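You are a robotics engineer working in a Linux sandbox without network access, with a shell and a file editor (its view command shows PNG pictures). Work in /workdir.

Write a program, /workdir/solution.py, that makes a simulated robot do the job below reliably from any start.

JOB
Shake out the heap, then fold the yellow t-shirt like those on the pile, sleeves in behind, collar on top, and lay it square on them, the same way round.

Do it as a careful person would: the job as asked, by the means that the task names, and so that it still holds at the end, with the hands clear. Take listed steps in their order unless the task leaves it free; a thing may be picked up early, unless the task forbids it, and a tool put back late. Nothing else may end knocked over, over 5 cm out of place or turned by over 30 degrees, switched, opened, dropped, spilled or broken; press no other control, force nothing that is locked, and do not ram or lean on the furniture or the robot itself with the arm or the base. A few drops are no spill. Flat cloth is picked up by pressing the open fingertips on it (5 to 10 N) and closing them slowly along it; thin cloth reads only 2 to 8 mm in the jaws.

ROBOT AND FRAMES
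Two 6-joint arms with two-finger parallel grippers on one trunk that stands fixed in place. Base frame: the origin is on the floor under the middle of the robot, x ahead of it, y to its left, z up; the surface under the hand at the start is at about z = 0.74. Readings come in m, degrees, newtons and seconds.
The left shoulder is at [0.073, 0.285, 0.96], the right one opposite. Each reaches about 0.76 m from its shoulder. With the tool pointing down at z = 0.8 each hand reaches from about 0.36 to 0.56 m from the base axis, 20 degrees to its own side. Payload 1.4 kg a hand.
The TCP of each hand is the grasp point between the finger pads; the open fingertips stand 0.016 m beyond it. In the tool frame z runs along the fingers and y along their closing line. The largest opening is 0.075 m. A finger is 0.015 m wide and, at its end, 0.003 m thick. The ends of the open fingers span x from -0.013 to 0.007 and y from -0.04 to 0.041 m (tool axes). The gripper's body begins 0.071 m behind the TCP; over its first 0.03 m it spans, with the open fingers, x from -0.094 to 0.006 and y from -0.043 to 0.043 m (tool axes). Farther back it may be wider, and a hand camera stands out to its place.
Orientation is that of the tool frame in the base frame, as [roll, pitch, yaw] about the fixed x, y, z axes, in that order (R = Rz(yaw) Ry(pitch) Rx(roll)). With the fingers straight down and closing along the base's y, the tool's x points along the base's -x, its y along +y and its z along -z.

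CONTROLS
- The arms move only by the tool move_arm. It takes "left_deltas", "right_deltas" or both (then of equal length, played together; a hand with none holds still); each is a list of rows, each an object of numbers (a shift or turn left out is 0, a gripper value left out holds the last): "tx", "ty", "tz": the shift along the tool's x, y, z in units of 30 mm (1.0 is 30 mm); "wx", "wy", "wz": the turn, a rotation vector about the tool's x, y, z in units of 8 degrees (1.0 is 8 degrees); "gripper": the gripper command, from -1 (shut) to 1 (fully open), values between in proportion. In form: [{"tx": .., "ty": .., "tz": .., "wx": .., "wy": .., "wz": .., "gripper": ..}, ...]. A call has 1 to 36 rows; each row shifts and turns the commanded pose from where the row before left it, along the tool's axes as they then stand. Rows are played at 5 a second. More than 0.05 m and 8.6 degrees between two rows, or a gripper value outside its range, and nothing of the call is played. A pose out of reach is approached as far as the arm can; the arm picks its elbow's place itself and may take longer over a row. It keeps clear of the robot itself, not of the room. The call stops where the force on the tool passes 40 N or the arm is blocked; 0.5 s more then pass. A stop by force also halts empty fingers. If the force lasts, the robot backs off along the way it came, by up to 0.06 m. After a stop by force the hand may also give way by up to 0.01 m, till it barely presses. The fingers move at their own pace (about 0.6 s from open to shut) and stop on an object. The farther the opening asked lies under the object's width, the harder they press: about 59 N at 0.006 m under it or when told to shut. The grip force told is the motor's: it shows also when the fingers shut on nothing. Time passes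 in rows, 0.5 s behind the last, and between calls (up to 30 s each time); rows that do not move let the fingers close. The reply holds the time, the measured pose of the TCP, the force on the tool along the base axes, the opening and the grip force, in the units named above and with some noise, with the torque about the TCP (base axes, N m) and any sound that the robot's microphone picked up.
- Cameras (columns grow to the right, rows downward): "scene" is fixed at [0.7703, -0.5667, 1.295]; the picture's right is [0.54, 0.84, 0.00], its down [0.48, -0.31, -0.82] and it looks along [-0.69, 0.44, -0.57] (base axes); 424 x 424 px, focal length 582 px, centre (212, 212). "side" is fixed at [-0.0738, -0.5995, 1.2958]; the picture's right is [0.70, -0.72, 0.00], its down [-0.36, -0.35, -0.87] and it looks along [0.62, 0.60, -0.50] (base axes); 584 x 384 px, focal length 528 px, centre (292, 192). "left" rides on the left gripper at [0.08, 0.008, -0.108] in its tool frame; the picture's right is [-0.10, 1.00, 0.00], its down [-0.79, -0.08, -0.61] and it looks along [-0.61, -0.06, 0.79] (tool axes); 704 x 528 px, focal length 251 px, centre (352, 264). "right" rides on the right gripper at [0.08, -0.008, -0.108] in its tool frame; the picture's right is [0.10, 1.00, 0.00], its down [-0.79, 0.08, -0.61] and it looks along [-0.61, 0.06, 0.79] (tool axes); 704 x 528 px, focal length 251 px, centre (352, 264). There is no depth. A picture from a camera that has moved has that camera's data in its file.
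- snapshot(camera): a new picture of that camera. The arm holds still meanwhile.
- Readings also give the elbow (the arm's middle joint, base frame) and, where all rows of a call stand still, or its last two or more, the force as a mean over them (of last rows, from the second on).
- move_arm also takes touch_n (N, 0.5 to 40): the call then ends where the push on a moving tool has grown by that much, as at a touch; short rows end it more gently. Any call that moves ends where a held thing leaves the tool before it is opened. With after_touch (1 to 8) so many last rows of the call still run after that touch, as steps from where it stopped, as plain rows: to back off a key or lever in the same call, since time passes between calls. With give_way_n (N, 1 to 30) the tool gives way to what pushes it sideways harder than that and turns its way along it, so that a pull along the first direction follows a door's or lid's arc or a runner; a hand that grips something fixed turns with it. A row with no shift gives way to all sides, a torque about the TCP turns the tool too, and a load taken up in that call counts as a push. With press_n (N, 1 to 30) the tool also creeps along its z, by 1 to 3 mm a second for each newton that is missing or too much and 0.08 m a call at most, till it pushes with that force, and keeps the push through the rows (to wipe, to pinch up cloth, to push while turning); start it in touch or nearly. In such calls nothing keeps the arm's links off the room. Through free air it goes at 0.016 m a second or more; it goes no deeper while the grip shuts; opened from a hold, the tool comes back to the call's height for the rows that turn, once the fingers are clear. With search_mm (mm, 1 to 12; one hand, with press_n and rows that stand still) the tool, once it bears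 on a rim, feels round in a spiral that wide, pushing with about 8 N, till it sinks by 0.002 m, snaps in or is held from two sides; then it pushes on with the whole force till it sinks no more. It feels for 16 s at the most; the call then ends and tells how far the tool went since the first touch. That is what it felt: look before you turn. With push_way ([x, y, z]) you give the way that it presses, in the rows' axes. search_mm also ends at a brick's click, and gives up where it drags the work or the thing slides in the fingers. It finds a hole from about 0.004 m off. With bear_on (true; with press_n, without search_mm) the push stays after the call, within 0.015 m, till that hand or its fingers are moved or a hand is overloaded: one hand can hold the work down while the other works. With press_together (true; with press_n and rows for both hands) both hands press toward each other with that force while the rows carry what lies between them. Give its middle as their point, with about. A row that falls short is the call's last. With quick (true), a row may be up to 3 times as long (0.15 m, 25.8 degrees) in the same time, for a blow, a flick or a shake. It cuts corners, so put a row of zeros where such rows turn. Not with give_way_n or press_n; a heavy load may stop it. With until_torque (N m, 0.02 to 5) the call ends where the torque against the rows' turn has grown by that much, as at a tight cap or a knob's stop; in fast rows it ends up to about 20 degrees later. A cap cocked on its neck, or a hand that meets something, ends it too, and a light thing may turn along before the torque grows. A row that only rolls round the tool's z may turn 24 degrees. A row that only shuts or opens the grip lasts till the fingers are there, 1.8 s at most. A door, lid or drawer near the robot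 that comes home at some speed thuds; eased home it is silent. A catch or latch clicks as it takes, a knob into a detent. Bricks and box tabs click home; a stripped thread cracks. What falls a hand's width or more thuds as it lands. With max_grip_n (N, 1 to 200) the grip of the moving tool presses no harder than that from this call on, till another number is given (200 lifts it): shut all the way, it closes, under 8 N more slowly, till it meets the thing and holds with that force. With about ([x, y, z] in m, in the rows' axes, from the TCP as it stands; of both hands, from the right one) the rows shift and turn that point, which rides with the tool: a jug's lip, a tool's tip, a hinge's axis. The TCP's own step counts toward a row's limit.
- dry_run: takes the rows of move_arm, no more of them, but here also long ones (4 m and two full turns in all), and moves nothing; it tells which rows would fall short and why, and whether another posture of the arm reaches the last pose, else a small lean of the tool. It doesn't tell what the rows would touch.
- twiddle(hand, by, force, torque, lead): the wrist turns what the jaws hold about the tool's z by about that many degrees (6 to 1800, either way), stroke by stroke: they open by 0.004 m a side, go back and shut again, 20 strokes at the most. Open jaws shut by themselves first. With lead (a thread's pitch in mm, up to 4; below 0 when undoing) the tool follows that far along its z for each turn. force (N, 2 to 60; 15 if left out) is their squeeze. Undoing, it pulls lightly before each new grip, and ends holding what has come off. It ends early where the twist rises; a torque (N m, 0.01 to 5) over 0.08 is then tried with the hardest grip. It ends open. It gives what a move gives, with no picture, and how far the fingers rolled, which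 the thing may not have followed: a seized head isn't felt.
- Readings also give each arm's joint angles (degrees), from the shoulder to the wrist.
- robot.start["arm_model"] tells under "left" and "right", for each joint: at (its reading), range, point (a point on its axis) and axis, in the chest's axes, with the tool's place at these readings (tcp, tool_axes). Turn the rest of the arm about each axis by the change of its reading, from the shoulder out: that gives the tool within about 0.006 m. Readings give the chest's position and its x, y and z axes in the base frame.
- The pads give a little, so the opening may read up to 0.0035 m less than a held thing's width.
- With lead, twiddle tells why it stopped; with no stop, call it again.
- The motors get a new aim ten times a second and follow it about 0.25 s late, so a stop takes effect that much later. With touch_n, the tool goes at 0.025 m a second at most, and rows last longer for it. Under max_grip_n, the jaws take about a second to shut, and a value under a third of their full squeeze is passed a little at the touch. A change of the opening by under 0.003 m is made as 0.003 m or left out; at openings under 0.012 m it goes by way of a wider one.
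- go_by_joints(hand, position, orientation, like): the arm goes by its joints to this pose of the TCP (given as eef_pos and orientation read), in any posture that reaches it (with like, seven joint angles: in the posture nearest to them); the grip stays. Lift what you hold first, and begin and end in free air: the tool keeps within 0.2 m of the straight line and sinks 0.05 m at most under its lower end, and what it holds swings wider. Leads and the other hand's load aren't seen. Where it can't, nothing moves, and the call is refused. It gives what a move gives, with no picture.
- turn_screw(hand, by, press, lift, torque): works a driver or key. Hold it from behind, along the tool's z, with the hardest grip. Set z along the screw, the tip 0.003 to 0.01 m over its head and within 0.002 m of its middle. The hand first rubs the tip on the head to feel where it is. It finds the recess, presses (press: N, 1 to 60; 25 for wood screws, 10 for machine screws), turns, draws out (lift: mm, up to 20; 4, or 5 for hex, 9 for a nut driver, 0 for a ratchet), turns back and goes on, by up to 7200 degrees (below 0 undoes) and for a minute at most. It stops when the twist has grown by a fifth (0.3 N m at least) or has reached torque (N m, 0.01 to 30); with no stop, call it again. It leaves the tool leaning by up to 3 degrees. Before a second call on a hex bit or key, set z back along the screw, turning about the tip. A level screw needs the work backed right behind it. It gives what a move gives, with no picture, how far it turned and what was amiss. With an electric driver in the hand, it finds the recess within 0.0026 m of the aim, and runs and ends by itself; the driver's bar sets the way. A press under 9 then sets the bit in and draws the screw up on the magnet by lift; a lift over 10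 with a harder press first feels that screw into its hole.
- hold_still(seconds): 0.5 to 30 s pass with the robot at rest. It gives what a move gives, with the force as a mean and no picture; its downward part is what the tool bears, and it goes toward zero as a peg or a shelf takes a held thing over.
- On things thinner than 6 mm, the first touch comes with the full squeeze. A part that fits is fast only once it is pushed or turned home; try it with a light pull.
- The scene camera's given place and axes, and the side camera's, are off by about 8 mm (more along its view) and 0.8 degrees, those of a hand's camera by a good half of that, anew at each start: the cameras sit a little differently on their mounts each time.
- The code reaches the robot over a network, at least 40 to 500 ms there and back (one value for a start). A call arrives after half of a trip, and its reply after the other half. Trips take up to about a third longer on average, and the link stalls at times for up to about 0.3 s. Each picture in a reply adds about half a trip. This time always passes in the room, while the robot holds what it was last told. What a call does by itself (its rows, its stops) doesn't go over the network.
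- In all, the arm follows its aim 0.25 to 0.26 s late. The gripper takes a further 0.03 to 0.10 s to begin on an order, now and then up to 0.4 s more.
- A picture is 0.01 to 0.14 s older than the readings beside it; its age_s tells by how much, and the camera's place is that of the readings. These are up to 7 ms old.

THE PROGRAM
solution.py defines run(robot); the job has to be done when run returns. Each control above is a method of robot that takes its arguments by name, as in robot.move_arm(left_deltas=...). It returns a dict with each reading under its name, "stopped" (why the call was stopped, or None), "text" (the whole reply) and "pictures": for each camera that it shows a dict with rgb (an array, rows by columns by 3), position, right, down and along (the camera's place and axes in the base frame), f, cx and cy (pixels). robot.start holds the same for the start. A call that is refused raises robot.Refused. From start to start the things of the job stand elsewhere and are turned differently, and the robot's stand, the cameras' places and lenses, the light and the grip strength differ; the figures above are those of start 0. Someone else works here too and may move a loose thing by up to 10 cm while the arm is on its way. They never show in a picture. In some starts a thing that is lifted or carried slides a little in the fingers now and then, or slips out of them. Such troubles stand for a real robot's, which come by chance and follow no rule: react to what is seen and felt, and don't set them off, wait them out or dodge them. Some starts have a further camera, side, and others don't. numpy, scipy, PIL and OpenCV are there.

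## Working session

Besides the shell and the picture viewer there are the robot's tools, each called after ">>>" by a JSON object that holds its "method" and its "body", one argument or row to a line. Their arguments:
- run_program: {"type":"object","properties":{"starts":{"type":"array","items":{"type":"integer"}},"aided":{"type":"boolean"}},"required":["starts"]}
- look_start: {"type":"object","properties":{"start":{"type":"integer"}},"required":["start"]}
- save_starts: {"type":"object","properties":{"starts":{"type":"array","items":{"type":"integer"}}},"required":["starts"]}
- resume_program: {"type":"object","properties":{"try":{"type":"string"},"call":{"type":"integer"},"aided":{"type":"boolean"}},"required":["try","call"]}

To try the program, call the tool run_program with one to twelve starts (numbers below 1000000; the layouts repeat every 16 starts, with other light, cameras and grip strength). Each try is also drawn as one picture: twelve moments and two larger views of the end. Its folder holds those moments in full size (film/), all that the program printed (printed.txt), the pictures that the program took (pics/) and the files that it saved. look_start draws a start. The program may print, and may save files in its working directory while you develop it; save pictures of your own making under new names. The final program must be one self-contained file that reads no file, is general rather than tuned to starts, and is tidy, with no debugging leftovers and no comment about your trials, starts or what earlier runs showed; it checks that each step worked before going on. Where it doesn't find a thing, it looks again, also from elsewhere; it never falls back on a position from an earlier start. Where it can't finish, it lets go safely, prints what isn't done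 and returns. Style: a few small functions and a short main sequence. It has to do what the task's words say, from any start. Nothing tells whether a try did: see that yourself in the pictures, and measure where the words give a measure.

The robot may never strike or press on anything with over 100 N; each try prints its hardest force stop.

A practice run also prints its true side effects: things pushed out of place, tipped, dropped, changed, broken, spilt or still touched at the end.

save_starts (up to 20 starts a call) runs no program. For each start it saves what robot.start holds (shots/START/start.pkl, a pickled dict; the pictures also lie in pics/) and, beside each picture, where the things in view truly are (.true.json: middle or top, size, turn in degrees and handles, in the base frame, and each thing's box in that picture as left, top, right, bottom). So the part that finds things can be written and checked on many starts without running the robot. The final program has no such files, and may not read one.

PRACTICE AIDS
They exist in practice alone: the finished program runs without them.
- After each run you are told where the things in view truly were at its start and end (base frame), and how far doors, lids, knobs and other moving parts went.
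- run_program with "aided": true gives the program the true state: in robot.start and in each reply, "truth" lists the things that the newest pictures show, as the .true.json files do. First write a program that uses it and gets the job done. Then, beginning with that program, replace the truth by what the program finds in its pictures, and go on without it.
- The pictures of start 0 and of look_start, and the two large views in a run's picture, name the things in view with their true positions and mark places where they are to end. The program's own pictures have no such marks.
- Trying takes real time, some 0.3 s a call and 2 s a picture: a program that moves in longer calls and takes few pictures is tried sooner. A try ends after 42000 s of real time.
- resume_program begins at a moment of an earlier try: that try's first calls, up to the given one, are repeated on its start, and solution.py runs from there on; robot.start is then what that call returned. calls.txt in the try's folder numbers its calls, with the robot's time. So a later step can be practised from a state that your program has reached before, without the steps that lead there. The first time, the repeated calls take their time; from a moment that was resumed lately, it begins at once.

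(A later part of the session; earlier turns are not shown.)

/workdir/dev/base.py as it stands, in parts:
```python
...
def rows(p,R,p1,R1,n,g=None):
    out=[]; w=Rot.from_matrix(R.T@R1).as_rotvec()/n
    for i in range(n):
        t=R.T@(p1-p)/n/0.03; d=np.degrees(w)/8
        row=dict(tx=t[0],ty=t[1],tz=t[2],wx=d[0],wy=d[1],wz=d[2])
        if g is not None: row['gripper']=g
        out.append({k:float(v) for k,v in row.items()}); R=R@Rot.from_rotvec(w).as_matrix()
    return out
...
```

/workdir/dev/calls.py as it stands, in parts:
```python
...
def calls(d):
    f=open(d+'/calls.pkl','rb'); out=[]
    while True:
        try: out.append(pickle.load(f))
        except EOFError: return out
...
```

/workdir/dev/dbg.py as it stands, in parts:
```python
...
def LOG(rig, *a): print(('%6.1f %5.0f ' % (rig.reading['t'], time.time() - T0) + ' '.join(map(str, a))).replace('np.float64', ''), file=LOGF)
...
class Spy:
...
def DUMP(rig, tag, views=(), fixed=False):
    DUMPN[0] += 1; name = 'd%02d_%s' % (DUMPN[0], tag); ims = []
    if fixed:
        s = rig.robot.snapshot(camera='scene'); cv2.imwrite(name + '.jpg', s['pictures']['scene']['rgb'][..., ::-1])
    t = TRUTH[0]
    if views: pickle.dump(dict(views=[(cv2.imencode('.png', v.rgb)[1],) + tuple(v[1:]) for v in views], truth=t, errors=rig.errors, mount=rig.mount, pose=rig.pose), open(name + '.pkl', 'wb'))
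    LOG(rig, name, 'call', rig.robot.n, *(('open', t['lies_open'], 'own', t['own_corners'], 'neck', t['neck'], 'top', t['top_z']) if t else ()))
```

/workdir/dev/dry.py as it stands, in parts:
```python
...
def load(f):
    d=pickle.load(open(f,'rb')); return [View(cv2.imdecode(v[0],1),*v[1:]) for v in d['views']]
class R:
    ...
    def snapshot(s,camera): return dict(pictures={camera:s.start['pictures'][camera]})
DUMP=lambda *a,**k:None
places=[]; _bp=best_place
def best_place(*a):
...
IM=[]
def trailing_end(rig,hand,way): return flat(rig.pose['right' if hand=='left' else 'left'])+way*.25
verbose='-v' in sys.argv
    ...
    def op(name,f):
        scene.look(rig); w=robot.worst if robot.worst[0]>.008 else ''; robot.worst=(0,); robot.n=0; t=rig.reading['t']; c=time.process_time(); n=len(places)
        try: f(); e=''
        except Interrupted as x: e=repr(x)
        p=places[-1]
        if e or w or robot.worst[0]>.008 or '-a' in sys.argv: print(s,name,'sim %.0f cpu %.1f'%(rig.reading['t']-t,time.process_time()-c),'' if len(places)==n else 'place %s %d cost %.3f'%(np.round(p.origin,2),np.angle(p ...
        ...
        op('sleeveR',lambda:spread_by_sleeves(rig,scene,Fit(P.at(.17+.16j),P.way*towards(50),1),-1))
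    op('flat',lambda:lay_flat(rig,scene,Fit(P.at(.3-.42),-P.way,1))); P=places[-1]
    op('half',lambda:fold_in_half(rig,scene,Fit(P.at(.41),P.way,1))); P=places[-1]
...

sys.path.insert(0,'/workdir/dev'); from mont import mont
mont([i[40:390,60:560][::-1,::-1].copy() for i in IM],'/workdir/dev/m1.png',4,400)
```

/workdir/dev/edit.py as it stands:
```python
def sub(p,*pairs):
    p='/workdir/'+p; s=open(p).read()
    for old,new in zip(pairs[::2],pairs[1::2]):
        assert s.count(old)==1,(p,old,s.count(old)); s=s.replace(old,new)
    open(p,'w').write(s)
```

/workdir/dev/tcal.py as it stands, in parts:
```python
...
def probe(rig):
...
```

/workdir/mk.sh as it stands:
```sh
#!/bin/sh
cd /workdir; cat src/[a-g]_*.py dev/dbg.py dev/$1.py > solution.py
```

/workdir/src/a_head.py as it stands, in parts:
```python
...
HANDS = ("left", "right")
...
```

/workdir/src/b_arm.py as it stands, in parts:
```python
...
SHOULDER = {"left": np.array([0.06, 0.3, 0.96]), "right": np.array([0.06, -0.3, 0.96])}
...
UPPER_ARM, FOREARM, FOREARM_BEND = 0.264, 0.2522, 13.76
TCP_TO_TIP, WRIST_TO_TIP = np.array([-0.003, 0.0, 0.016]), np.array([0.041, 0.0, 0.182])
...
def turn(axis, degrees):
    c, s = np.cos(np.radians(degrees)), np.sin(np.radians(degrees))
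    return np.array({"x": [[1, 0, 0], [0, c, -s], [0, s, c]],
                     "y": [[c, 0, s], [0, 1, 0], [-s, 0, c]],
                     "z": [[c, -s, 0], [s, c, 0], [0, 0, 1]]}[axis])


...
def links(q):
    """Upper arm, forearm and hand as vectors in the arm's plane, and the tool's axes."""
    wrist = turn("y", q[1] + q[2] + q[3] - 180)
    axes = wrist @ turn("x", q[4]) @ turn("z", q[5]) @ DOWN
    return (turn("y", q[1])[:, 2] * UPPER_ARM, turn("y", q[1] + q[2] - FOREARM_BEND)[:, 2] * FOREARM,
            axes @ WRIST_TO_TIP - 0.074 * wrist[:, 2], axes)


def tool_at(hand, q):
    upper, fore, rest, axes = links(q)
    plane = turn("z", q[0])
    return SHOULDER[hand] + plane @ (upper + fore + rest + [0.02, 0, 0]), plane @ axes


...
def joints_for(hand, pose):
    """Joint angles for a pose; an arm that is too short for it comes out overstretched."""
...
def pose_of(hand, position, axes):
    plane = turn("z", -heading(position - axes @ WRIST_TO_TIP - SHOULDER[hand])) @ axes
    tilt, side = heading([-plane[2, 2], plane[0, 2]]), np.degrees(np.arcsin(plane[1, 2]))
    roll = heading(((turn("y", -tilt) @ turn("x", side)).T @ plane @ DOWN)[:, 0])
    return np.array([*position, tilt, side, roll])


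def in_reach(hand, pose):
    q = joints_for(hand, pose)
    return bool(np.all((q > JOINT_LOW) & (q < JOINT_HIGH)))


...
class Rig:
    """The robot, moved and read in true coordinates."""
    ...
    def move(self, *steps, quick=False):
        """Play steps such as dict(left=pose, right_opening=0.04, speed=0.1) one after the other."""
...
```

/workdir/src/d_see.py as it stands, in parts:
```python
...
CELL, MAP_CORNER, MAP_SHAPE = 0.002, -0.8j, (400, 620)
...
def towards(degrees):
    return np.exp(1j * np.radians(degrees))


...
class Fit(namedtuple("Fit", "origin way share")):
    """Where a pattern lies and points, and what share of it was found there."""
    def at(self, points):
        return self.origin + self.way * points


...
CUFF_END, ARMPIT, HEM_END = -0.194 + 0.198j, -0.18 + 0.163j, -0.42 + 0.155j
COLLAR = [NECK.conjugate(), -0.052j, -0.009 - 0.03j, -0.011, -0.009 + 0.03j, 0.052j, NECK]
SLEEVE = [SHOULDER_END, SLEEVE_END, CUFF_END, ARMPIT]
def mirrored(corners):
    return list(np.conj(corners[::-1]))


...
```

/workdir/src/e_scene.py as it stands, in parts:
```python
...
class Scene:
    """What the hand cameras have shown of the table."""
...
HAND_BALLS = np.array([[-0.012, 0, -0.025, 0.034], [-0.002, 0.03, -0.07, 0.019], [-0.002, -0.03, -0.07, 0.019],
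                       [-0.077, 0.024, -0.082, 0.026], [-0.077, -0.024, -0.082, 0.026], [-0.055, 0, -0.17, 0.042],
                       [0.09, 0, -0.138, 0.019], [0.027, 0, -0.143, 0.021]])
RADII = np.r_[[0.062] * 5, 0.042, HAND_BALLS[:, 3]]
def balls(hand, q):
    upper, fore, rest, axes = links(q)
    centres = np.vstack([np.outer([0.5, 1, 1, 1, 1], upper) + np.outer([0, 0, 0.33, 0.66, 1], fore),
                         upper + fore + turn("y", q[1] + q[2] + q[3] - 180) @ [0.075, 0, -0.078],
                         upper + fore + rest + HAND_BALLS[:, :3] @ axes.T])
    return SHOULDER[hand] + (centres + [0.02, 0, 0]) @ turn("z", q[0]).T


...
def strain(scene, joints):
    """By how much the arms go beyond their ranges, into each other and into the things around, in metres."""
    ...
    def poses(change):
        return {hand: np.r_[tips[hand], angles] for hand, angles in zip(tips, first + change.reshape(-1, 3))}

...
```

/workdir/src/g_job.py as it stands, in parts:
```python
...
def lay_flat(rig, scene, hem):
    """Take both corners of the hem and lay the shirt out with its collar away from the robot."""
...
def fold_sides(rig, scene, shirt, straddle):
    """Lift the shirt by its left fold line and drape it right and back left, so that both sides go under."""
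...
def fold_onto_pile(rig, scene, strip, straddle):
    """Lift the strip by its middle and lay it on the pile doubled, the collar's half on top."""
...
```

```bash
cd /workdir && python3 - <<'EOF'
exec(open('/workdir/dev/edit.py').read())
sub('dev/dbg.py',"""        s = rig.robot.snapshot(camera='scene'); cv2.imwrite(name + '.jpg', s['pictures']['scene']['rgb'][..., ::-1])""",
"""        for c in ('scene', 'side'):
            if c in rig.robot.start['pictures']: s = rig.robot.snapshot(camera=c); cv2.imwrite(name + '_' + c + '.jpg', s['pictures'][c]['rgb'][..., ::-1])""")
s=open('/workdir/dev/dry.py').read()
a=s.index('places=[]'); b=s.index('IM=[]')
s=s[:a]+'''places=[]; _bp=Scene.best_place
def best_place(*a):
    p=_bp(*a); places.append(p); c=(p.at(np.array(a[1]))-MAP_CORNER)/CELL; cv2.polylines(IM[-1],[np.int32(np.c_[c.imag,c.real])],True,{10:(255,0,0),5:(0,0,255)}.get(a[2],(0,150,0)),2); return p
Scene.best_place=best_place
def setshirt(fit,side):
    c=(fit.at(np.array(mirrored(side)+COLLAR+side))-MAP_CORNER)/CELL; scene.shirt=cv2.fillPoly(np.zeros(MAP_SHAPE,np.uint8),[np.int32(np.round(np.c_[c.imag,c.real]))],1)>0; return fit
WHOLE=SLEEVE+[HEM_END]; NARROW=[-.027+.09j,-.41+.09j]
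'''+s[b:]
s=s.replace('def trailing_end(rig,hand,way)','def trailing_end(rig,scene,hand,way)')
a=s.index("    op('flat'"); b=s.index("sys.path.insert")
s=s[:a]+'''    op('flat',lambda:lay_flat(rig,scene,setshirt(Fit(P.at(.32-.42),-P.way,1),WHOLE))); P=places[-1]
    if verbose: op('flat2',lambda:lay_flat(rig,scene,setshirt(Fit(P.at(.41),P.way,1),WHOLE)))
    for c in (0,1): op('sides%d'%c,lambda:fold_sides(rig,scene,setshirt(Fit(P.at(.415),P.way,1),WHOLE),c))
    P=places[-1]
    for c in (0,1): op('pile%d'%c,lambda:fold_onto_pile(rig,scene,setshirt(Fit(P.at(.4),P.way,1),NARROW),c))

'''+s[b:]
s=s.replace("'/workdir/dev/m1.png'","'/workdir/dev/m%d.png'%(1+(sys.argv[1]=='6'))")
open('/workdir/dev/dry.py','w').write(s)
EOF
cat > dev/dry.sh <<'EOF'
#!/bin/sh
cd /workdir; export OMP_NUM_THREADS=1 OPENBLAS_NUM_THREADS=1
python3 dev/dry.py 0 1 2 3 4 5 $@ > /tmp/d1.txt 2>&1 & python3 dev/dry.py 6 7 8 10 11 14 $@ > /tmp/d2.txt 2>&1; wait; cut -c1-210 /tmp/d1.txt /tmp/d2.txt
EOF
chmod +x dev/dry.sh; ./mk.sh exp6 && time dev/dry.sh -v
```

```text
0 sides0 sim 21 cpu 0.8 place (0.24-0.2j) -10 cost 0.001 (0.026, 'arm4-1', 'call', 1, [0.23, -0.21, 0.78, 2.83, -11.85, 99.85], [0.6, -0.15, 0.79, 24.53, -0.36, -0.98])  
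0 sides1 sim 21 cpu 0.8 place (0.24-0.2j) -10 cost 0.001 (0.028, 'arm5-1', 'call', 4, [0.24, -0.2, 0.88, 31.66, -11.48, -16.3], [0.61, -0.16, 0.88, 27.43, 11.48, -8.36])  
1 sleeveR sim 27 cpu 0.6 place (0.23-0.21j) 5 cost 0.003 (0.01, 'trunk0-4', 'call', 11, [0.21, 0.02, 0.79, -1.71, -4.37, -34.66], [0.25, -0.44, 0.79, 9.04, 12.07, 4.42])  
1 flat2 sim 26 cpu 0.7 place (0.19-0.1j) 0 cost 0.088 (0.01, 'trunk1-6', 'call', 2, [0.19, 0.05, 0.72, -19.39, -6.91, 18.36], [0.19, -0.25, 0.72, -17.37, 11.26, -32.03])  
1 sides0 sim 21 cpu 0.7 place (0.19-0.13j) -14 cost 0.005 (0.013, 'arm5-1', 'call', 5, [0.17, -0.2, 0.95, 15.02, -6.76, 61.65], [0.54, -0.29, 0.95, 22.47, 2.04, -10.42])  
1 sides1 sim 22 cpu 0.9 place (0.19-0.13j) -14 cost 0.005 (0.035, 'arm5-1', 'call', 5, [0.18, -0.2, 0.95, 20.75, -7.32, 10.79], [0.53, -0.29, 0.95, 20.38, 5.41, 29.97])  
1 pile0 sim 23 cpu 0.9  (0.024, 'arm9-9', 'call', 6, [0.27, 0.29, 0.81, 13.25, -14.23, -107.81], [0.2, 0.15, 0.81, 9.7, 11.71, -26.26])  
1 pile1 sim 21 cpu 0.7  (0.016, 'arm5-5', 'call', 3, [0.39, -0.12, 0.72, 8.2, 3.09, 33.96], [0.35, -0.24, 0.72, 0.29, -0.0, -20.64])  
2 sleeveR sim 27 cpu 0.8 place (0.32-0.34j) 29 cost 0.022 (0.017, 'arm5-1', 'call', 4, [0.26, -0.14, 0.85, 6.24, 2.22, -2.24], [0.59, -0.28, 0.85, 17.58, 5.49, -0.26])  
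2 flat2 sim 24 cpu 0.8 place (0.2-0.25j) 0 cost 0.023 (0.01, 'trunk0-6', 'call', 3, [0.19, -0.11, 0.72, -14.57, -6.71, 18.3], [0.21, -0.39, 0.72, -20.21, 2.06, -5.58])  
2 sides0 sim 21 cpu 0.6 place (0.21-0.22j) -10 cost 0.001 (0.025, 'arm4-1', 'call', 1, [0.21, -0.16, 0.78, -6.88, -19.13, 68.35], [0.58, -0.16, 0.78, 15.42, -5.18, -19.0])  
2 sides1 sim 26 cpu 1.0 place (0.21-0.22j) -10 cost 0.001 (0.022, 'arm10-0', 'call', 6, [0.2, -0.29, 0.95, 40.18, -30.01, -20.33], [0.56, -0.35, 0.95, 31.96, 12.22, 12.99])  
2 pile0 sim 22 cpu 0.8  (0.01, 'arm5-5', 'call', 6, [0.27, 0.13, 0.81, 22.3, -13.27, -68.23], [0.21, -0.01, 0.81, 10.56, 4.63, 6.51])  
3 sleeveR sim 27 cpu 0.8 place (0.29-0.29j) 20 cost 0.010 (0.011, 'trunk0-4', 'call', 11, [0.21, -0.08, 0.79, -1.61, -3.29, -30.01], [0.37, -0.51, 0.79, 10.65, 17.0, 1.43])  
3 flat2 sim 24 cpu 0.7 place (0.21-0.23j) 0 cost 0.006 (0.01, 'trunk0-2', 'call', 4, [0.2, -0.08, 0.77, -10.65, -3.84, 4.97], [0.22, -0.37, 0.77, -8.71, 2.43, -16.34])  
3 sides0 sim 21 cpu 0.8 place (0.22-0.2j) -10 cost 0.000 (0.019, 'arm4-1', 'call', 1, [0.22, -0.14, 0.78, -5.49, -17.2, 70.29], [0.59, -0.14, 0.78, 17.42, -4.9, -16.01])  
3 sides1 sim 21 cpu 0.8 place (0.22-0.2j) -10 cost 0.000 (0.028, 'arm5-0', 'call', 1, [0.22, -0.14, 0.78, 9.89, -4.89, -15.85], [0.59, -0.14, 0.78, 18.06, -5.31, -16.56])  
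4 sleeveR sim 27 cpu 0.8 place (0.3-0.33j) 25 cost 0.019 (0.009, 'arm5-0', 'call', 1, [0.24, -0.14, 0.82, 4.8, 2.01, -0.29], [0.58, -0.28, 0.82, 10.83, 4.29, -0.6])  
4 flat2 sim 24 cpu 0.7 place (0.21-0.24j) 0 cost 0.015 (0.01, 'trunk0-2', 'call', 4, [0.2, -0.09, 0.77, -9.66, -4.11, 6.25], [0.22, -0.38, 0.77, -7.82, 2.55, -18.77])  
4 sides0 sim 21 cpu 0.7 place (0.21-0.2j) -10 cost 0.000 (0.021, 'arm4-1', 'call', 1, [0.22, -0.15, 0.78, -5.3, -17.27, 70.96], [0.59, -0.15, 0.78, 17.52, -4.28, -13.96])  
4 sides1 sim 21 cpu 0.7 place (0.21-0.2j) -10 cost 0.000 (0.029, 'arm5-0', 'call', 1, [0.22, -0.15, 0.82, 18.38, -3.72, -15.55], [0.59, -0.15, 0.82, 18.58, -2.17, -13.63])  
5 flat2 sim 25 cpu 0.9 place (0.19-0.25j) 0 cost 0.089 (0.009, 'trunk0-2', 'call', 3, [0.18, -0.12, 0.72, -15.29, -10.29, 28.5], [0.2, -0.38, 0.72, -20.58, -0.41, 1.03])  
5 sides0 sim 21 cpu 0.7 place (0.19-0.19j) -20 cost 0.005 (0.02, 'arm4-2', 'call', 1, [0.19, -0.16, 0.78, -8.92, -18.42, 62.35], [0.57, -0.16, 0.78, 29.21, -10.88, -19.18])  
5 sides1 sim 19 cpu 0.8 place (0.19-0.19j) -20 cost 0.005 (0.012, 'trunk0-6', 'call', 3, [0.2, -0.16, 0.72, -6.71, -11.61, 50.04], [0.56, -0.16, 0.72, 3.64, 19.64, -98.81])  
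6 sleeveR sim 27 cpu 0.8 place (0.27-0.27j) 14 cost 0.006 (0.01, 'trunk0-4', 'call', 11, [0.21, -0.05, 0.79, -1.13, -4.15, -31.73], [0.33, -0.49, 0.79, 11.45, 16.43, 3.0])  
6 flat2 sim 24 cpu 0.7 place (0.21-0.23j) 0 cost 0.007 (0.01, 'trunk0-2', 'call', 4, [0.2, -0.08, 0.77, -10.65, -3.84, 4.97], [0.22, -0.37, 0.77, -8.71, 2.43, -16.34])  
6 sides0 sim 21 cpu 0.9 place (0.22-0.2j) -10 cost 0.000 (0.019, 'arm4-1', 'call', 1, [0.22, -0.14, 0.78, -5.49, -17.2, 70.29], [0.59, -0.14, 0.78, 17.42, -4.9, -16.01])  
6 sides1 sim 21 cpu 0.8 place (0.22-0.2j) -10 cost 0.000 (0.028, 'arm5-0', 'call', 1, [0.22, -0.14, 0.78, 9.89, -4.89, -15.85], [0.59, -0.14, 0.78, 18.06, -5.31, -16.56])  
7 flat2 sim 24 cpu 0.8 place (0.2-0.25j) 0 cost 0.054 (0.01, 'trunk0-6', 'call', 3, [0.19, -0.11, 0.72, -14.57, -6.71, 18.3], [0.21, -0.39, 0.72, -20.21, 2.06, -5.58])  
7 sides0 sim 21 cpu 0.7 place (0.2-0.22j) -10 cost 0.001 (0.021, 'arm4-2', 'call', 1, [0.21, -0.16, 0.78, -8.14, -18.64, 64.6], [0.58, -0.16, 0.78, 26.19, -7.4, -15.17])  
7 sides1 sim 26 cpu 0.9 place (0.2-0.22j) -10 cost 0.001 (0.018, 'arm10-0', 'call', 6, [0.19, -0.29, 0.95, 37.98, -33.12, -7.75], [0.55, -0.35, 0.95, 27.66, 14.41, 15.82])  
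8 flat2 sim 24 cpu 0.8 place (0.2-0.25j) 0 cost 0.071 (0.01, 'trunk0-6', 'call', 3, [0.19, -0.11, 0.72, -14.57, -6.71, 18.3], [0.21, -0.39, 0.72, -20.21, 2.06, -5.58])  
8 sides0 sim 21 cpu 0.7 place (0.19-0.22j) -14 cost 0.004 (0.021, 'arm4-2', 'call', 1, [0.21, -0.16, 0.78, -8.58, -18.44, 63.24], [0.58, -0.16, 0.78, 28.24, -6.33, -11.97])  
8 sides1 sim 23 cpu 0.8 place (0.19-0.22j) -14 cost 0.004 (0.02, 'arm4-2', 'call', 1, [0.21, -0.16, 0.78, -13.88, -39.9, -111.5], [0.58, -0.16, 0.78, 26.49, -8.62, -17.15])  
10 flat2 sim 24 cpu 0.8 place (0.21-0.21j) 0 cost 0.022 (0.01, 'trunk0-2', 'call', 4, [0.2, -0.06, 0.75, -14.71, -2.38, 1.82], [0.22, -0.35, 0.75, -10.67, 3.84, -20.42])  
10 sides0 sim 21 cpu 0.7 place (0.21-0.2j) -10 cost 0.000 (0.015, 'arm4-1', 'call', 1, [0.22, -0.12, 0.78, -5.74, -17.09, 69.7], [0.59, -0.12, 0.79, 17.3, -1.94, -6.51])  
10 sides1 sim 21 cpu 0.9 place (0.21-0.2j) -10 cost 0.000 (0.028, 'arm5-0', 'call', 1, [0.22, -0.12, 0.78, 6.63, -3.83, -16.22], [0.59, -0.12, 0.79, 17.93, -1.61, -5.34])  
11 flat2 sim 24 cpu 0.7 place (0.21-0.23j) 0 cost 0.006 (0.01, 'trunk0-2', 'call', 4, [0.2, -0.08, 0.77, -10.65, -3.84, 4.97], [0.22, -0.37, 0.77, -8.71, 2.43, -16.34])  
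11 sides0 sim 21 cpu 0.7 place (0.22-0.2j) -10 cost 0.000 (0.019, 'arm4-1', 'call', 1, [0.22, -0.14, 0.78, -5.49, -17.2, 70.29], [0.59, -0.14, 0.78, 17.42, -4.9, -16.01])  
11 sides1 sim 21 cpu 0.8 place (0.22-0.2j) -10 cost 0.000 (0.028, 'arm5-0', 'call', 1, [0.22, -0.14, 0.78, 9.89, -4.89, -15.85], [0.59, -0.14, 0.78, 18.06, -5.31, -16.56])  
14 sleeveR sim 29 cpu 1.1 place (0.33-0.36j) 35 cost 0.023 (0.026, 'arm5-0', 'call', 1, [0.24, -0.18, 0.78, 11.89, 0.03, 0.31], [0.6, -0.26, 0.78, 14.93, 0.03, 0.1])  
14 flat2 sim 24 cpu 0.9 place (0.22-0.29j) 5 cost 0.017 (0.012, 'trunk0-2', 'call', 3, [0.2, -0.15, 0.72, -5.3, -4.81, 2.36], [0.24, -0.43, 0.72, -10.28, 0.49, -2.75])  
14 sides0 sim 21 cpu 0.7 place (0.22-0.2j) -10 cost 0.000 (0.026, 'arm4-1', 'call', 1, [0.22, -0.2, 0.78, -1.01, -17.03, 84.29], [0.59, -0.17, 0.78, 19.61, -1.46, -4.38])  
14 sides1 sim 21 cpu 0.7 place (0.22-0.2j) -10 cost 0.000 (0.028, 'arm5-0', 'call', 1, [0.22, -0.2, 0.78, 20.33, -7.52, -15.38], [0.59, -0.17, 0.78, 22.44, -3.12, -7.81])  
real	1m4.582s
user	2m7.521s
sys	0m0.371s
```

```bash
cd /workdir && cat dev/exp5.py dev/fitbody2.py; ls runs | sed 's/_start.*//' | uniq -c; ls runs/008*; grep -h "other arm" runs/009_start*/log.txt | cut -c1-200 | head -5
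```

```text
def rows_through(here, poses):
    p, A = here; rows = []
    for q, B in poses:
        t = A.T @ (q - B @ TCP_TO_TIP - p + A @ TCP_TO_TIP) / 0.03; w = Rotation.from_matrix(A.T @ B).as_rotvec(degrees=True) / 8
        rows.append(dict(zip(("tx", "ty", "tz", "wx", "wy", "wz"), map(float, [*t, *w])))); p, A = q, B
    return rows
def main(rig):
    rng = np.random.default_rng(int(rig.robot.start['pictures']['right']['rgb'][::7, ::7].sum()))
    out = []
    for mode in ('right', 'left', 'both'):
        rig.move({"left": [0.36, 0.05 if mode != 'right' else 0.5, 1.0, 0, 0, 0], "right": [0.36, -0.3 if mode != 'left' else -0.6, 1.0, 0, 0, 0], "left_opening": 0.03, "right_opening": 0.03})
        while sum(o[0] == mode for o in out) < 110:
            if mode != 'both':
                y = rng.uniform(-0.6, 0.0) if mode == 'right' else rng.uniform(-0.12, 0.35); z = rng.choice([rng.uniform(0.73, 0.8), rng.uniform(0.74, 1.0)])
                nat = 1j * unit(0.25 + 1j * y - flat(SHOULDER[mode]))
                A = pointing(nat * towards(rng.uniform(-90, 90)), complex(rng.uniform(-25, 35), rng.uniform(-25, 25)) * rng.choice([0.3, 1]))
                a, b = np.array([0.33, y, z]), np.array([0.1, y, z])
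                if not in_reach(mode, pose_of(mode, a, A)): continue
                plan = {mode: [(a + [0, 0, 0.1], A), (a, A), (b, A)]}
            else:
                m = complex(rng.uniform(0.27, 0.45), rng.uniform(-0.25, 0.15)); way = towards(rng.uniform(-40, 100)); z = rng.uniform(0.74, 1.2); plan = {}; tw = rng.choice([1, 1j])
                for h, sg in (('left', 1), ('right', -1)):
                    nat = 1j * unit(m - flat(SHOULDER[h])); c = way * tw; c *= np.sign((c / nat).real)
                    A = pointing(c, unit(m - flat(SHOULDER[h])) * rng.uniform(0, 40) + complex(*rng.uniform(-10, 10, 2)))
                    a = m + sg * 0.15j * way; b = m + sg * 0.02j * way
                    plan[h] = [(np.array([0.33, m.imag + sg * 0.2, max(z, 0.9)]), A), (np.array([a.real, a.imag, z]), A), (np.array([b.real, b.imag, z]), A)]
                if not all(in_reach(h, pose_of(h, *p)) for h in plan for p in plan[h]): continue
            try: text = rig.robot.r.dry_run(**{h + '_deltas': rows_through(rig.command[h], plan[h]) for h in plan})['text']
            except rig.robot.Refused as e: text = 'REFUSED %s' % e
            out.append((mode, plan, text))
        pickle.dump(out, open('probe.pkl', 'wb'))
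def run(robot):
    rig = RIG[0] = Rig(Spy(robot))
    try: main(rig)
    except Exception as e:
        LOG(rig, traceback.format_exc()); print(repr(e)[:150])
exec(open('/workdir/dev/fitbody.py').read().split("if __name__")[0])
hs=[b[0] for b in B]; hf=[b[0] for b in FREE]
def model(x):
    c=x[:26]
    hb=np.array([[c[0],0,c[1]],[c[2],c[3],c[4]],[c[2],-c[3],c[4]],[c[5],c[6],c[7]],[c[5],-c[6],c[7]],[c[8],0,c[9]],[c[10],0,c[11]],[c[12],0,c[13]],[c[14],0,c[15]]])
    r=c[[16,17,17,18,18,19,20,21,22]]
    return hb,r,c[23],c[24],c[25]
x0=np.r_[-.008,-.04, -.012,.022,-.1, -.07,.022,-.1, -.041,-.14, -.041,-.19, .083,-.124, .03,-.14, .025,.024,.024,.04,.04,.02,.02,  .04,.015,0., .16,.82,.85,.06,.98,.06,.43, .04,-.074,.04]
def clear2(p,rad,h,x):
    bx,z0,z1,r,ztop,cx,ylim=x
    d1=np.sqrt(np.maximum(p[...,0]-bx,0)**2+np.maximum(np.maximum(z0-p[...,2],p[...,2]-z1),0)**2+np.maximum(abs(p[...,1])-ylim,0)**2)+np.minimum(0,np.maximum(p[...,0]-bx,np.maximum(z0-p[...,2],p[...,2]-z1)))*(abs(p[...,1])<ylim)
    s=np.array([SHOULDER[k] for k in h])[:,None]
    d2=np.sqrt((p[...,0]-cx)**2+(p[...,1]-s[...,1])**2+np.maximum(p[...,2]-ztop,0)**2)-r
    return np.minimum(d1,d2)-rad,d1<d2
PRE={h:(np.array([np.vstack([balls(h,q[h])[:5],balls(h,q[h])[4]]) for q in AA]),np.array([tool_at(h,q[h])[0] for q in AA]),np.array([tool_at(h,q[h])[1] for q in AA])) for h in HANDS}
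WR={h:np.array([turn('z',q[h][0])@turn('y',q[h][1]+q[h][2]+q[h][3]-180) for q in AA]) for h in HANDS}
def gaps(hb,r,ra,w):
    for h in HANDS: PRE[h][0][:,5]=PRE[h][0][:,4]+WR[h]@np.array([w[0],0,w[1]])
    l,rr=(np.concatenate([PRE[h][0],PRE[h][1][:,None]+np.einsum('nij,kj->nki',PRE[h][2],hb)],1) for h in HANDS); R=np.r_[[ra]*5,w[2],r]
    return (np.linalg.norm(l[:,:,None]-rr[:,None],axis=3)-R[:,None]-R).reshape(len(l),-1)
def res(x):
    hb,r,ra,margin,_=model(x)
    c=clear2(pts(B,hb),r,hs,x[26:33])[0].min(1); f=clear2(pts(FREE,hb),r,hf,x[26:33])[0].min(1)
    return np.r_[c,gaps(hb,r,ra,x[33:]).min(1)-margin,np.minimum(f,0),0.4*(x-x0)[:26],0.02*(x-x0)[26:]]
x=least_squares(res,x0,loss='soft_l1',f_scale=.004).x
hb,r,ra,margin,_=model(x); print(np.c_[hb,r],ra,margin,x[26:]); e=res(x); pc=[0,2,10,50,90,98,100]
print(np.percentile(e[:len(B)],pc),np.percentile(e[len(B):len(B)+len(AA)],pc))
c,isb=clear2(pts(B,hb),r,hs,x[26:33]); m=c.min(1); j=c.argmin(1); k=isb[np.arange(len(j)),j]
for i in range(len(r)):
    for kk in (True,False):
        s=(j==i)&(k==kk)
        if s.any(): print(i,'beam' if kk else 'column',s.sum(),np.percentile(m[s],[0,10,50,90,100]))
g=gaps(hb,r,ra,x[33:]); j=g.argmin(1)
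for key in sorted(set(j)): print(np.subtract(divmod(key,15),6),(j==key).sum(),np.percentile(g.min(1)[j==key]-margin,[0,50,100]),end='; ')
      1 002
     12 003
     12 004
     12 005
      1 006
      1 007
      3 008
     12 009
runs/008_start0:
calls.pkl
calls.txt
film
film.png
log.txt
pics
printed.txt
probe.pkl
solution.py

runs/008_start3:
calls.pkl
calls.txt
film
film.png
log.txt
pics
printed.txt
probe.pkl
solution.py

runs/008_start5:
calls.pkl
calls.txt
film
film.png
log.txt
pics
printed.txt
probe.pkl
solution.py
 183.3  1242 INTERRUPTED right hand out of reach, approached as far as the arm can: row 24 (row 24: the arm would meet the other arm; short by 0.011 m and 5.0 degrees)
 206.2  1260 INTERRUPTED right hand out of reach, approached as far as the arm can: row 24 (row 24: the arm would meet the other arm; short by 0.013 m and 5.0 degrees)
 229.1  1277 INTERRUPTED right hand out of reach, approached as far as the arm can: row 24 (row 24: the arm would meet the other arm; short by 0.013 m and 5.0 degrees)
 245.9  1691 INTERRUPTED left hand out of reach, approached as far as the arm can: row 8 (row 8: the arm would meet the other arm; short by 0.013 m and 2.0 degrees)
<run_path>.Interrupted: left hand out of reach, approached as far as the arm can: row 8 (row 8: the arm would meet the other arm; short by 0.013 m and 2.0 degrees)
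```

```bash
cd /workdir && cat dev/fitbody.py; python3 - <<'EOF'
import pickle
P=pickle.load(open('/workdir/runs/008_start0/probe.pkl','rb'))
for m,p,t in [x for x in P if x[0]=='both'][:4]: print(t[:700]); print('--')
EOF
```

```text
import pickle,glob,re,os,numpy as np
os.makedirs('/tmp/dry',exist_ok=True)
src=''.join(open(f).read() for f in sorted(glob.glob('/workdir/src/[a-e]_*.py'))); exec(src)
np.set_printoptions(precision=3,suppress=True,linewidth=200)
P=sum((pickle.load(open(f,'rb')) for f in glob.glob('/workdir/runs/008_*/probe.pkl')),[])
B=[];FREE=[];AA=[]
for mode,plan,text in P:
    f=re.findall(r'row (\d): ([^;]*); short by ([\d.]+) m',text)
    if mode!='both':
        (a,A),(b,_)=plan[mode][1:]
        if len(f)==1 and f[0][0]=='3' and 'body' in f[0][1]: B.append((mode,b+[float(f[0][2]),0,0],A))
        if not f: FREE.append((mode,b,A))
    elif len(f)==2 and all(x[0]=='3' and 'other' in x[1] for x in f):
        q={}
        for h,x in zip(HANDS,f):
            (a,A),(b,_)=plan[h][1:]; q[h]=joints_for(h,pose_of(h,b+(a-b)/np.linalg.norm(a-b)*float(x[2]),A))
        AA.append(q)
print(len(B),len(FREE),len(AA))
def clear(pts,rad,h,beam):
    bx,z0,z1,r,ztop=beam
    d1=np.hypot(np.maximum(pts[...,0]-bx,0),np.maximum(np.maximum(z0-pts[...,2],pts[...,2]-z1),0))
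    s=np.array([SHOULDER[k] for k in h])[:,None]
    d2=np.sqrt((pts[...,0]-s[...,0])**2+(pts[...,1]-s[...,1])**2+np.maximum(np.maximum(0.87-pts[...,2],pts[...,2]-ztop),0)**2)-r
    return np.minimum(d1,d2)-rad,d1<d2
def pts(L,HB):
    return np.array([p+(HB*[1,1 if h=='right' else -1,1])@A.T for h,p,A in L])
HB=np.array([[-0.003,0,-0.005],[-0.012, 0, -0.05], [-0.041, 0, -0.11], [-0.041, 0, -0.18], [0.083, 0, -0.124], [0.03, 0, -0.15]]); R=np.array([.012,.02,.055,.045,.016,.02])
beam=[.12,.81,.87,.04,.98]
if __name__=='__main__':
    c,isb=clear(pts(B,HB),R,[b[0] for b in B],beam); j=c.argmin(1); m=c.min(1); k=isb[np.arange(len(j)),j]
    for i in range(len(R)):
        for kk in (True,False):
            s=(j==i)&(k==kk)
            if s.any(): print(i,'beam' if kk else 'column',s.sum(),np.percentile(m[s],[0,10,50,90,100]))
    def res(x):
        hb=x[:18].reshape(6,3); r=x[18:24]; bm=x[24:]
        c=clear(pts(B,hb),r,[b[0] for b in B],bm)[0].min(1); f=clear(pts(FREE,hb),r,[b[0] for b in FREE],bm)[0].min(1)
        return np.r_[c,np.minimum(f,0),0.3*(x-x0)]
    x0=np.r_[HB.ravel(),R,beam]; x=least_squares(res,x0,loss='soft_l1',f_scale=.004).x
    print(x[:18].reshape(6,3),x[18:24],x[24:]); print(np.percentile(res(x)[:len(B)],[0,2,10,50,90,98,100]))
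    g=[]
    for q in AA:
        l,r=(balls(h,q[h]) for h in HANDS); b=np.linalg.norm(l[:,None]-r,axis=2)-RADII[:,None]-RADII; g.append((b.min(),*divmod(b.argmin(),10)))
    g=np.array(g); print('arms',np.percentile(g[:,0],[0,2,10,50,90,98,100]))
    for key in sorted(set(map(tuple,g[:,1:]))):
        s=(g[:,1:]==key).all(1); print(np.int32(key),s.sum(),np.percentile(g[s,0],[0,50,100]))
left hand would fall short: row 2, 3 (row 2: the arm would meet the robot's body; short by 0.008 m and 0.0 degrees; another posture of the arm reaches the last pose)
--
every row is in reach
--
left hand would fall short: row 3 (row 3: the arm would meet the other arm; short by 0.023 m and 0.0 degrees; another posture of the arm reaches the last pose)
right hand would fall short: row 3 (row 3: the arm would meet the other arm; short by 0.023 m and 0.0 degrees; another posture of the arm reaches the last pose)
--
left hand would fall short: row 3 (row 3: the arm would meet the other arm; short by 0.067 m and 0.0 degrees; another posture of the arm reaches the last pose)
right hand would fall short: row 3 (row 3: the arm would meet the other arm; short by 0.066 m and 0.0 degrees; no clear posture reaches the last pose from here; it does with the tool turned by [5.0, -14.0, -1.0] degrees about the base axes)
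--
```

```bash
cd /workdir && cat > dev/exp7.py <<'EOF'

def rows_through(here, poses):
    p, A = here; rows = []
    for q, B in poses:
        t = A.T @ (q - B @ TCP_TO_TIP - p + A @ TCP_TO_TIP) / 0.03; w = Rotation.from_matrix(A.T @ B).as_rotvec(degrees=True) / 8
        rows.append(dict(zip(("tx", "ty", "tz", "wx", "wy", "wz"), map(float, [*t, *w])))); p, A = q, B
    return rows
def main(rig):
    rng = np.random.default_rng(int(rig.robot.start['pictures']['right']['rgb'][::7, ::7].sum()))
    out = []; scene = Scene()
    rig.move({"left": [0.33, 0.15, 1.0, 10, 0, 0], "right": [0.4, -0.4, 1.0, 10, 0, 0], "left_opening": 0.03, "right_opening": 0.03})
    def gap(poses):
        l, r = (balls(h, joints_for(h, pose_of(h, *poses[h]))) for h in HANDS)
        return (np.linalg.norm(l[:, None] - r, axis=2) - RADII[:, None] - RADII).min()
    while len(out) < 330:
        z = rng.choice([rng.uniform(0.74, 0.95), rng.uniform(0.74, 1.2)])
        if len(out) % 3:
            l = complex(rng.uniform(0.19, 0.28), rng.uniform(-0.38, -0.1)); r = l + rng.uniform(0.3, 0.39) * towards(rng.uniform(-35, 15)); back = {'left': 0.1j, 'right': -0.1j}
        else:
            m = complex(rng.uniform(0.22, 0.55), rng.uniform(-0.25, 0.2)); w = towards(rng.uniform(-35, 35)); sp = rng.uniform(0.08, 0.15); l = m + 0.5j * sp * w; r = m - 0.5j * sp * w; back = {'left': 0.1j * w, 'right': -0.1j * w}
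        plan = {}
        for h, p in (('left', l), ('right', r)):
            A = tool_at(h, joints_for(h, np.array([p.real, p.imag, z, rng.uniform(-10, 65), rng.uniform(-35, 35), rng.uniform(-105, 105)])))[1]
            a = p + back[h]
            plan[h] = [(np.array([max(a.real, 0.28), a.imag + back[h].imag * 0.5, max(z, 0.9)]), A), (np.array([a.real, a.imag, z]), A), (np.array([p.real, p.imag, z]), A)]
        if not all(in_reach(h, pose_of(h, *p)) for h in plan for p in plan[h]): continue
        g = [gap({h: plan[h][i] for h in plan}) for i in range(3)]
        if min(g[:2]) < 0.025 or g[2] > -0.015: continue
        if max(strain(scene, {h: joints_for(h, pose_of(h, *plan[h][i])) for h in plan})[196:].max() for i in range(3)) > 0.005: continue
        try: text = rig.robot.r.dry_run(**{h + '_deltas': rows_through(rig.command[h], plan[h]) for h in plan})['text']
        except rig.robot.Refused as e: text = 'REFUSED %s' % e
        out.append(('both', plan, text))
    pickle.dump(out, open('probe.pkl', 'wb'))
def run(robot):
    rig = RIG[0] = Rig(Spy(robot))
    try: main(rig)
    except Exception as e:
        LOG(rig, traceback.format_exc()); print(repr(e)[:150])
EOF
./mk.sh exp7
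```

```text
(no output)
```

>>> {"method": "run_program", "body": {
  "starts": [0,3,5],
  "aided": true
}}

```text
start 0: the program ran to its end; ended at 52 s after 331 calls; force stops 0; side effects: none; picture: runs/010_start0/film.png
truly, at the start (base frame, m): yellow t-shirt middle [0.434, -0.311, 0.772], its own corners (two of the hem, then the upper outer ends) [[0.43, -0.232, 0.741], [0.438, -0.304, 0.741], [0.336, -0.36, 0.741], [0.511, -0.256, 0.741]], the middle of its top edge [0.412, -0.395, 0.745], 20% lying open; folded pink t-shirt middle [0.438, 0.077, 0.771], turned -69.0 degrees; folded blue t-shirt middle [0.446, 0.086, 0.75], turned -72.0 degrees
truly, at the end (base frame, m): yellow t-shirt middle [0.434, -0.311, 0.772], its own corners (two of the hem, then the upper outer ends) [[0.43, -0.232, 0.741], [0.438, -0.304, 0.741], [0.336, -0.36, 0.741], [0.511, -0.256, 0.741]], the middle of its top edge [0.412, -0.395, 0.745], 20% lying open; folded pink t-shirt middle [0.438, 0.077, 0.771], turned -69.0 degrees; folded blue t-shirt middle [0.446, 0.086, 0.75], turned -72.0 degrees; mini blender base middle [0.639, -0.553, 0.782], turned -90.0 degrees

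start 3: the program ran to its end; ended at 100 s after 331 calls; force stops 0; side effects: none; picture: runs/010_start3/film.png
truly, at the start (base frame, m): yellow t-shirt middle [0.384, -0.311, 0.772], its own corners (two of the hem, then the upper outer ends) [[0.38, -0.232, 0.741], [0.388, -0.304, 0.741], [0.286, -0.36, 0.741], [0.461, -0.256, 0.741]], the middle of its top edge [0.362, -0.395, 0.745], 20% lying open; folded pink t-shirt middle [0.329, 0.084, 0.771], turned -102.0 degrees; folded blue t-shirt middle [0.339, 0.082, 0.75], turned -104.0 degrees; mini blender base middle [0.589, -0.553, 0.782], turned -90.0 degrees
truly, at the end (base frame, m): yellow t-shirt middle [0.384, -0.311, 0.772], its own corners (two of the hem, then the upper outer ends) [[0.38, -0.232, 0.741], [0.388, -0.304, 0.741], [0.286, -0.36, 0.741], [0.461, -0.256, 0.741]], the middle of its top edge [0.362, -0.395, 0.745], 20% lying open; folded pink t-shirt middle [0.329, 0.084, 0.771], turned -102.0 degrees; folded blue t-shirt middle [0.339, 0.082, 0.75], turned -104.0 degrees; mini blender base middle [0.589, -0.553, 0.782], turned -90.0 degrees; leaflet middle [0.774, -0.518, 0.873], turned -90.0 degrees

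start 5: the program ran to its end; ended at 39 s after 331 calls; force stops 0; side effects: none; picture: runs/010_start5/film.png
truly, at the start (base frame, m): yellow t-shirt middle [0.312, -0.308, 0.774], its own corners (two of the hem, then the upper outer ends) [[0.268, -0.301, 0.741], [0.318, -0.281, 0.742], [0.428, -0.299, 0.741], [0.272, -0.366, 0.741]], the middle of its top edge [0.342, -0.309, 0.796], 18% lying open; folded pink t-shirt middle [0.381, 0.074, 0.771], turned -94.0 degrees; folded blue t-shirt middle [0.391, 0.073, 0.75], turned -96.0 degrees; mini blender base middle [0.539, -0.553, 0.782], turned -90.0 degrees
truly, at the end (base frame, m): yellow t-shirt middle [0.312, -0.308, 0.774], its own corners (two of the hem, then the upper outer ends) [[0.268, -0.301, 0.741], [0.318, -0.281, 0.742], [0.428, -0.299, 0.741], [0.272, -0.366, 0.741]], the middle of its top edge [0.342, -0.309, 0.796], 18% lying open; folded pink t-shirt middle [0.381, 0.074, 0.771], turned -94.0 degrees; folded blue t-shirt middle [0.391, 0.073, 0.75], turned -96.0 degrees; mini blender base middle [0.539, -0.553, 0.782], turned -90.0 degrees; leaflet middle [0.724, -0.518, 0.873], turned -90.0 degrees
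```

```bash
cd /workdir && cat > dev/fitarm.py <<'EOF'
exec(open('/workdir/dev/fitbody.py').read().split("def clear")[0].replace("008_*","0[01][80]_*"))
FR=[]
for mode,plan,text in P:
    if mode=='both' and 'every row' in text: FR.append({h:joints_for(h,pose_of(h,*plan[h][2])) for h in HANDS})
print(len(FR))
def G(Q):
    return np.array([np.linalg.norm(balls('left',q['left'])[:,None]-balls('right',q['right']),axis=2)-RADII[:,None]-RADII for q in Q]).reshape(len(Q),-1)
g=G(AA); j=g.argmin(1); m=g.min(1); print(np.percentile(m,[0,2,10,50,90,98,100])); n=len(RADII)
for key in sorted(set(j)):
    if (j==key).sum()>3: print(divmod(int(key),n),(j==key).sum(),np.percentile(m[j==key],[0,10,50,90,100]))
g=G(FR); j=g.argmin(1); m=g.min(1); print('free',np.percentile(m,[0,2,10,50,90,98,100]))
for key in sorted(set(j)):
    if (j==key).sum()>3: print(divmod(int(key),n),(j==key).sum(),np.percentile(m[j==key],[0,10,50,90,100]))
EOF
python3 dev/fitarm.py
```

```text
498 77 571
570
[-0.065 -0.049 -0.04  -0.028 -0.014 -0.004  0.022]
(4, 2) 5 [-0.059 -0.052 -0.028 -0.019 -0.018]
(4, 5) 16 [-0.04  -0.037 -0.024 -0.015 -0.012]
(5, 0) 75 [-0.045 -0.041 -0.034 -0.018 -0.007]
(5, 1) 44 [-0.03  -0.023 -0.015 -0.005  0.   ]
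(5, 2) 42 [-0.065 -0.048 -0.027 -0.014 -0.   ]
(5, 3) 33 [-0.065 -0.058 -0.04  -0.026 -0.022]
(5, 4) 57 [-0.043 -0.036 -0.028 -0.018 -0.006]
(5, 5) 148 [-0.05  -0.039 -0.028 -0.017 -0.003]
(5, 11) 18 [-0.046 -0.04  -0.031 -0.021 -0.013]
(5, 13) 4 [-0.033 -0.032 -0.03  -0.021 -0.018]
(9, 0) 11 [-0.04  -0.036 -0.023 -0.014 -0.007]
(9, 10) 8 [-0.042 -0.042 -0.036 -0.029 -0.028]
(10, 0) 11 [-0.03  -0.028 -0.025 -0.005  0.   ]
(10, 9) 13 [-0.039 -0.037 -0.031 -0.023 -0.02 ]
(10, 10) 8 [-0.038 -0.035 -0.029 -0.026 -0.023]
(11, 5) 22 [-0.044 -0.037 -0.029 -0.017 -0.011]
(12, 0) 4 [-0.034 -0.033 -0.029 -0.022 -0.019]
(12, 5) 4 [-0.02  -0.02  -0.018 -0.015 -0.015]
(12, 11) 4 [-0.029 -0.026 -0.019 -0.013 -0.011]
free [-0.093 -0.064 -0.046 -0.025 -0.015 -0.007 -0.002]
(3, 5) 4 [-0.035 -0.033 -0.025 -0.017 -0.015]
(4, 0) 6 [-0.031 -0.03  -0.025 -0.019 -0.018]
(4, 1) 5 [-0.081 -0.074 -0.027 -0.018 -0.015]
(4, 2) 12 [-0.064 -0.048 -0.033 -0.018 -0.016]
(4, 3) 5 [-0.05  -0.046 -0.039 -0.027 -0.024]
(4, 4) 5 [-0.08  -0.076 -0.064 -0.03  -0.019]
(4, 5) 11 [-0.049 -0.047 -0.033 -0.016 -0.015]
(5, 0) 64 [-0.049 -0.032 -0.024 -0.018 -0.015]
(5, 1) 9 [-0.093 -0.044 -0.02  -0.017 -0.015]
(5, 2) 65 [-0.065 -0.05  -0.03  -0.02  -0.015]
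(5, 3) 88 [-0.068 -0.048 -0.024 -0.017 -0.015]
(5, 4) 33 [-0.09  -0.048 -0.03  -0.019 -0.016]
(5, 5) 47 [-0.052 -0.039 -0.025 -0.015 -0.015]
(5, 11) 15 [-0.054 -0.047 -0.036 -0.02  -0.015]
(6, 6) 63 [-0.037 -0.02  -0.012 -0.006 -0.002]
(8, 9) 4 [-0.027 -0.026 -0.022 -0.019 -0.017]
(9, 0) 18 [-0.075 -0.039 -0.027 -0.016 -0.015]
(9, 9) 11 [-0.04  -0.038 -0.021 -0.016 -0.016]
(9, 10) 10 [-0.043 -0.04  -0.026 -0.016 -0.015]
(9, 12) 4 [-0.026 -0.023 -0.016 -0.016 -0.016]
(10, 0) 6 [-0.044 -0.036 -0.022 -0.017 -0.016]
(10, 9) 10 [-0.039 -0.037 -0.028 -0.022 -0.02 ]
(10, 10) 9 [-0.045 -0.043 -0.034 -0.02  -0.019]
(10, 12) 4 [-0.031 -0.029 -0.025 -0.022 -0.021]
(11, 5) 9 [-0.067 -0.055 -0.043 -0.025 -0.017]
(11, 11) 6 [-0.072 -0.069 -0.058 -0.056 -0.055]
(12, 9) 4 [-0.032 -0.03  -0.022 -0.019 -0.019]
```

```bash
cd /workdir && cat > dev/fitarm2.py <<'EOF'
exec(open('/workdir/dev/fitarm.py').read().split("def G")[0])
def pre(Q):
    out={}
    for h in HANDS:
        L=[]
        for q in Q:
            q=q[h]; u,f,r,a=links(q); Z=turn('z',q[0])
            L.append((SHOULDER[h]+Z@[.02,0,0],Z@turn('y',q[1]),Z@turn('y',q[1]+q[2]-FOREARM_BEND),Z@turn('y',q[1]+q[2]+q[3]-180),Z@a,Z@u,Z@f,Z@r))
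        out[h]=[np.array(x) for x in zip(*L)]
    return out
A,F=pre(AA),pre(FR)
# frame, x, y, z, radius
M=np.array([[0,0,0,.09,.06],[0,0,0,.175,.06],[0,0,0,.264,.07],[1,0,0,.085,.05],[1,0,0,.17,.05],[1,0,0,.252,.045],[2,.075,0,-.078,.035],[2,.04,0,-.02,.03]]+[[3,*b] for b in HAND_BALLS])
M[8:,4]-=0.008
def cen(D,m):
    s,U,Fo,W,T,u,f,r=D
    return np.stack([[s,s+u,s+u+f,s+u+f+r][int(k)]+[U,Fo,W,T][int(k)]@p for k,p in zip(m[:,0],m[:,1:4])],1)
def gap(D,m):
    l,r=cen(D['left'],m),cen(D['right'],m); return (np.linalg.norm(l[:,:,None]-r[:,None],axis=3)-m[:,4,None]-m[:,4]).reshape(len(l),-1)
def mk(x):
    m=M.copy(); m[:8,[1,3,4]]+=x[:24].reshape(8,3); m[8:,4]=HAND_BALLS[:,3]+x[24]; return m
def res(x): m=mk(x); return np.r_[gap(A,m).min(1),np.minimum(gap(F,m).min(1)+.002,0),.5*x[:24]]
x=least_squares(res,np.r_[np.zeros(24),-.008],loss='soft_l1',f_scale=.005).x; m=mk(x); print(m[:8],x[24])
g=gap(A,m); j=g.argmin(1); mm=g.min(1); print(np.percentile(mm,[0,2,10,50,90,98,100]), np.percentile(gap(F,m).min(1),[0,2,10,50]))
for key in sorted(set(j)):
    if (j==key).sum()>7: print(divmod(int(key),len(m)),(j==key).sum(),np.percentile(mm[j==key],[0,10,50,90,100]))
Q=[]
for f in glob.glob('/workdir/runs/009_*/calls.pkl'):
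    fh=open(f,'rb')
    try:
        while True:
            c=pickle.load(fh); r=c[3]
            if 'other arm' in r['text']:
                q={}
                for h in HANDS:
                    a=Rotation.from_euler('xyz',r[h+'_orientation'],degrees=True).as_matrix(); q[h]=joints_for(h,pose_of(h,r[h+'_eef_pos']+a@TCP_TO_TIP,a))
                Q.append(q)
    except EOFError: pass
g=gap(pre(Q),m); print('real stops',g.min(1),[divmod(int(k),len(m)) for k in g.argmin(1)])
EOF
python3 dev/fitarm2.py
```

```text
498 77 571
570
[[ 0.     0.002  0.     0.102  0.044]
 [ 0.     0.005  0.     0.167  0.041]
 [ 0.    -0.003  0.     0.231  0.054]
 [ 1.    -0.06   0.     0.033  0.088]
 [ 1.    -0.007  0.     0.206  0.042]
 [ 1.     0.006  0.     0.252  0.047]
 [ 2.     0.066  0.    -0.076  0.031]
 [ 2.     0.034  0.     0.003  0.016]] -0.016541119695659176
[-0.02  -0.013 -0.008  0.002  0.012  0.017  0.024] [-0.064 -0.034 -0.01   0.011]
(5, 6) 20 [-0.009 -0.005  0.007  0.013  0.019]
(6, 0) 27 [-0.01  -0.005 -0.001  0.004  0.006]
(6, 1) 43 [-0.012 -0.008  0.     0.004  0.01 ]
(6, 2) 51 [-0.011 -0.007  0.     0.009  0.017]
(6, 3) 45 [-0.014 -0.009  0.001  0.009  0.015]
(6, 4) 28 [-0.014 -0.006  0.001  0.01   0.018]
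(6, 5) 61 [-0.011 -0.006  0.004  0.013  0.021]
(6, 6) 168 [-0.02  -0.01   0.001  0.013  0.022]
(6, 13) 15 [-0.011 -0.006  0.001  0.007  0.014]
(7, 3) 12 [-0.01  -0.002  0.001  0.004  0.011]
(12, 11) 10 [-0.004 -0.004  0.001  0.007  0.01 ]
(13, 6) 11 [-0.009 -0.005  0.005  0.011  0.024]
real stops [0.041 0.042 0.047 0.047 0.044 0.044 0.041 0.041 0.04  0.007 0.013 0.023 0.023 0.006 0.033 0.035] [(12, 6), (12, 6), (12, 6), (12, 6), (12, 6), (12, 6), (12, 5), (12, 5), (12, 5), (6, 5), (6, 15), (12, 5), (6, 4), (6, 5), (12, 5), (12, 5)]
```

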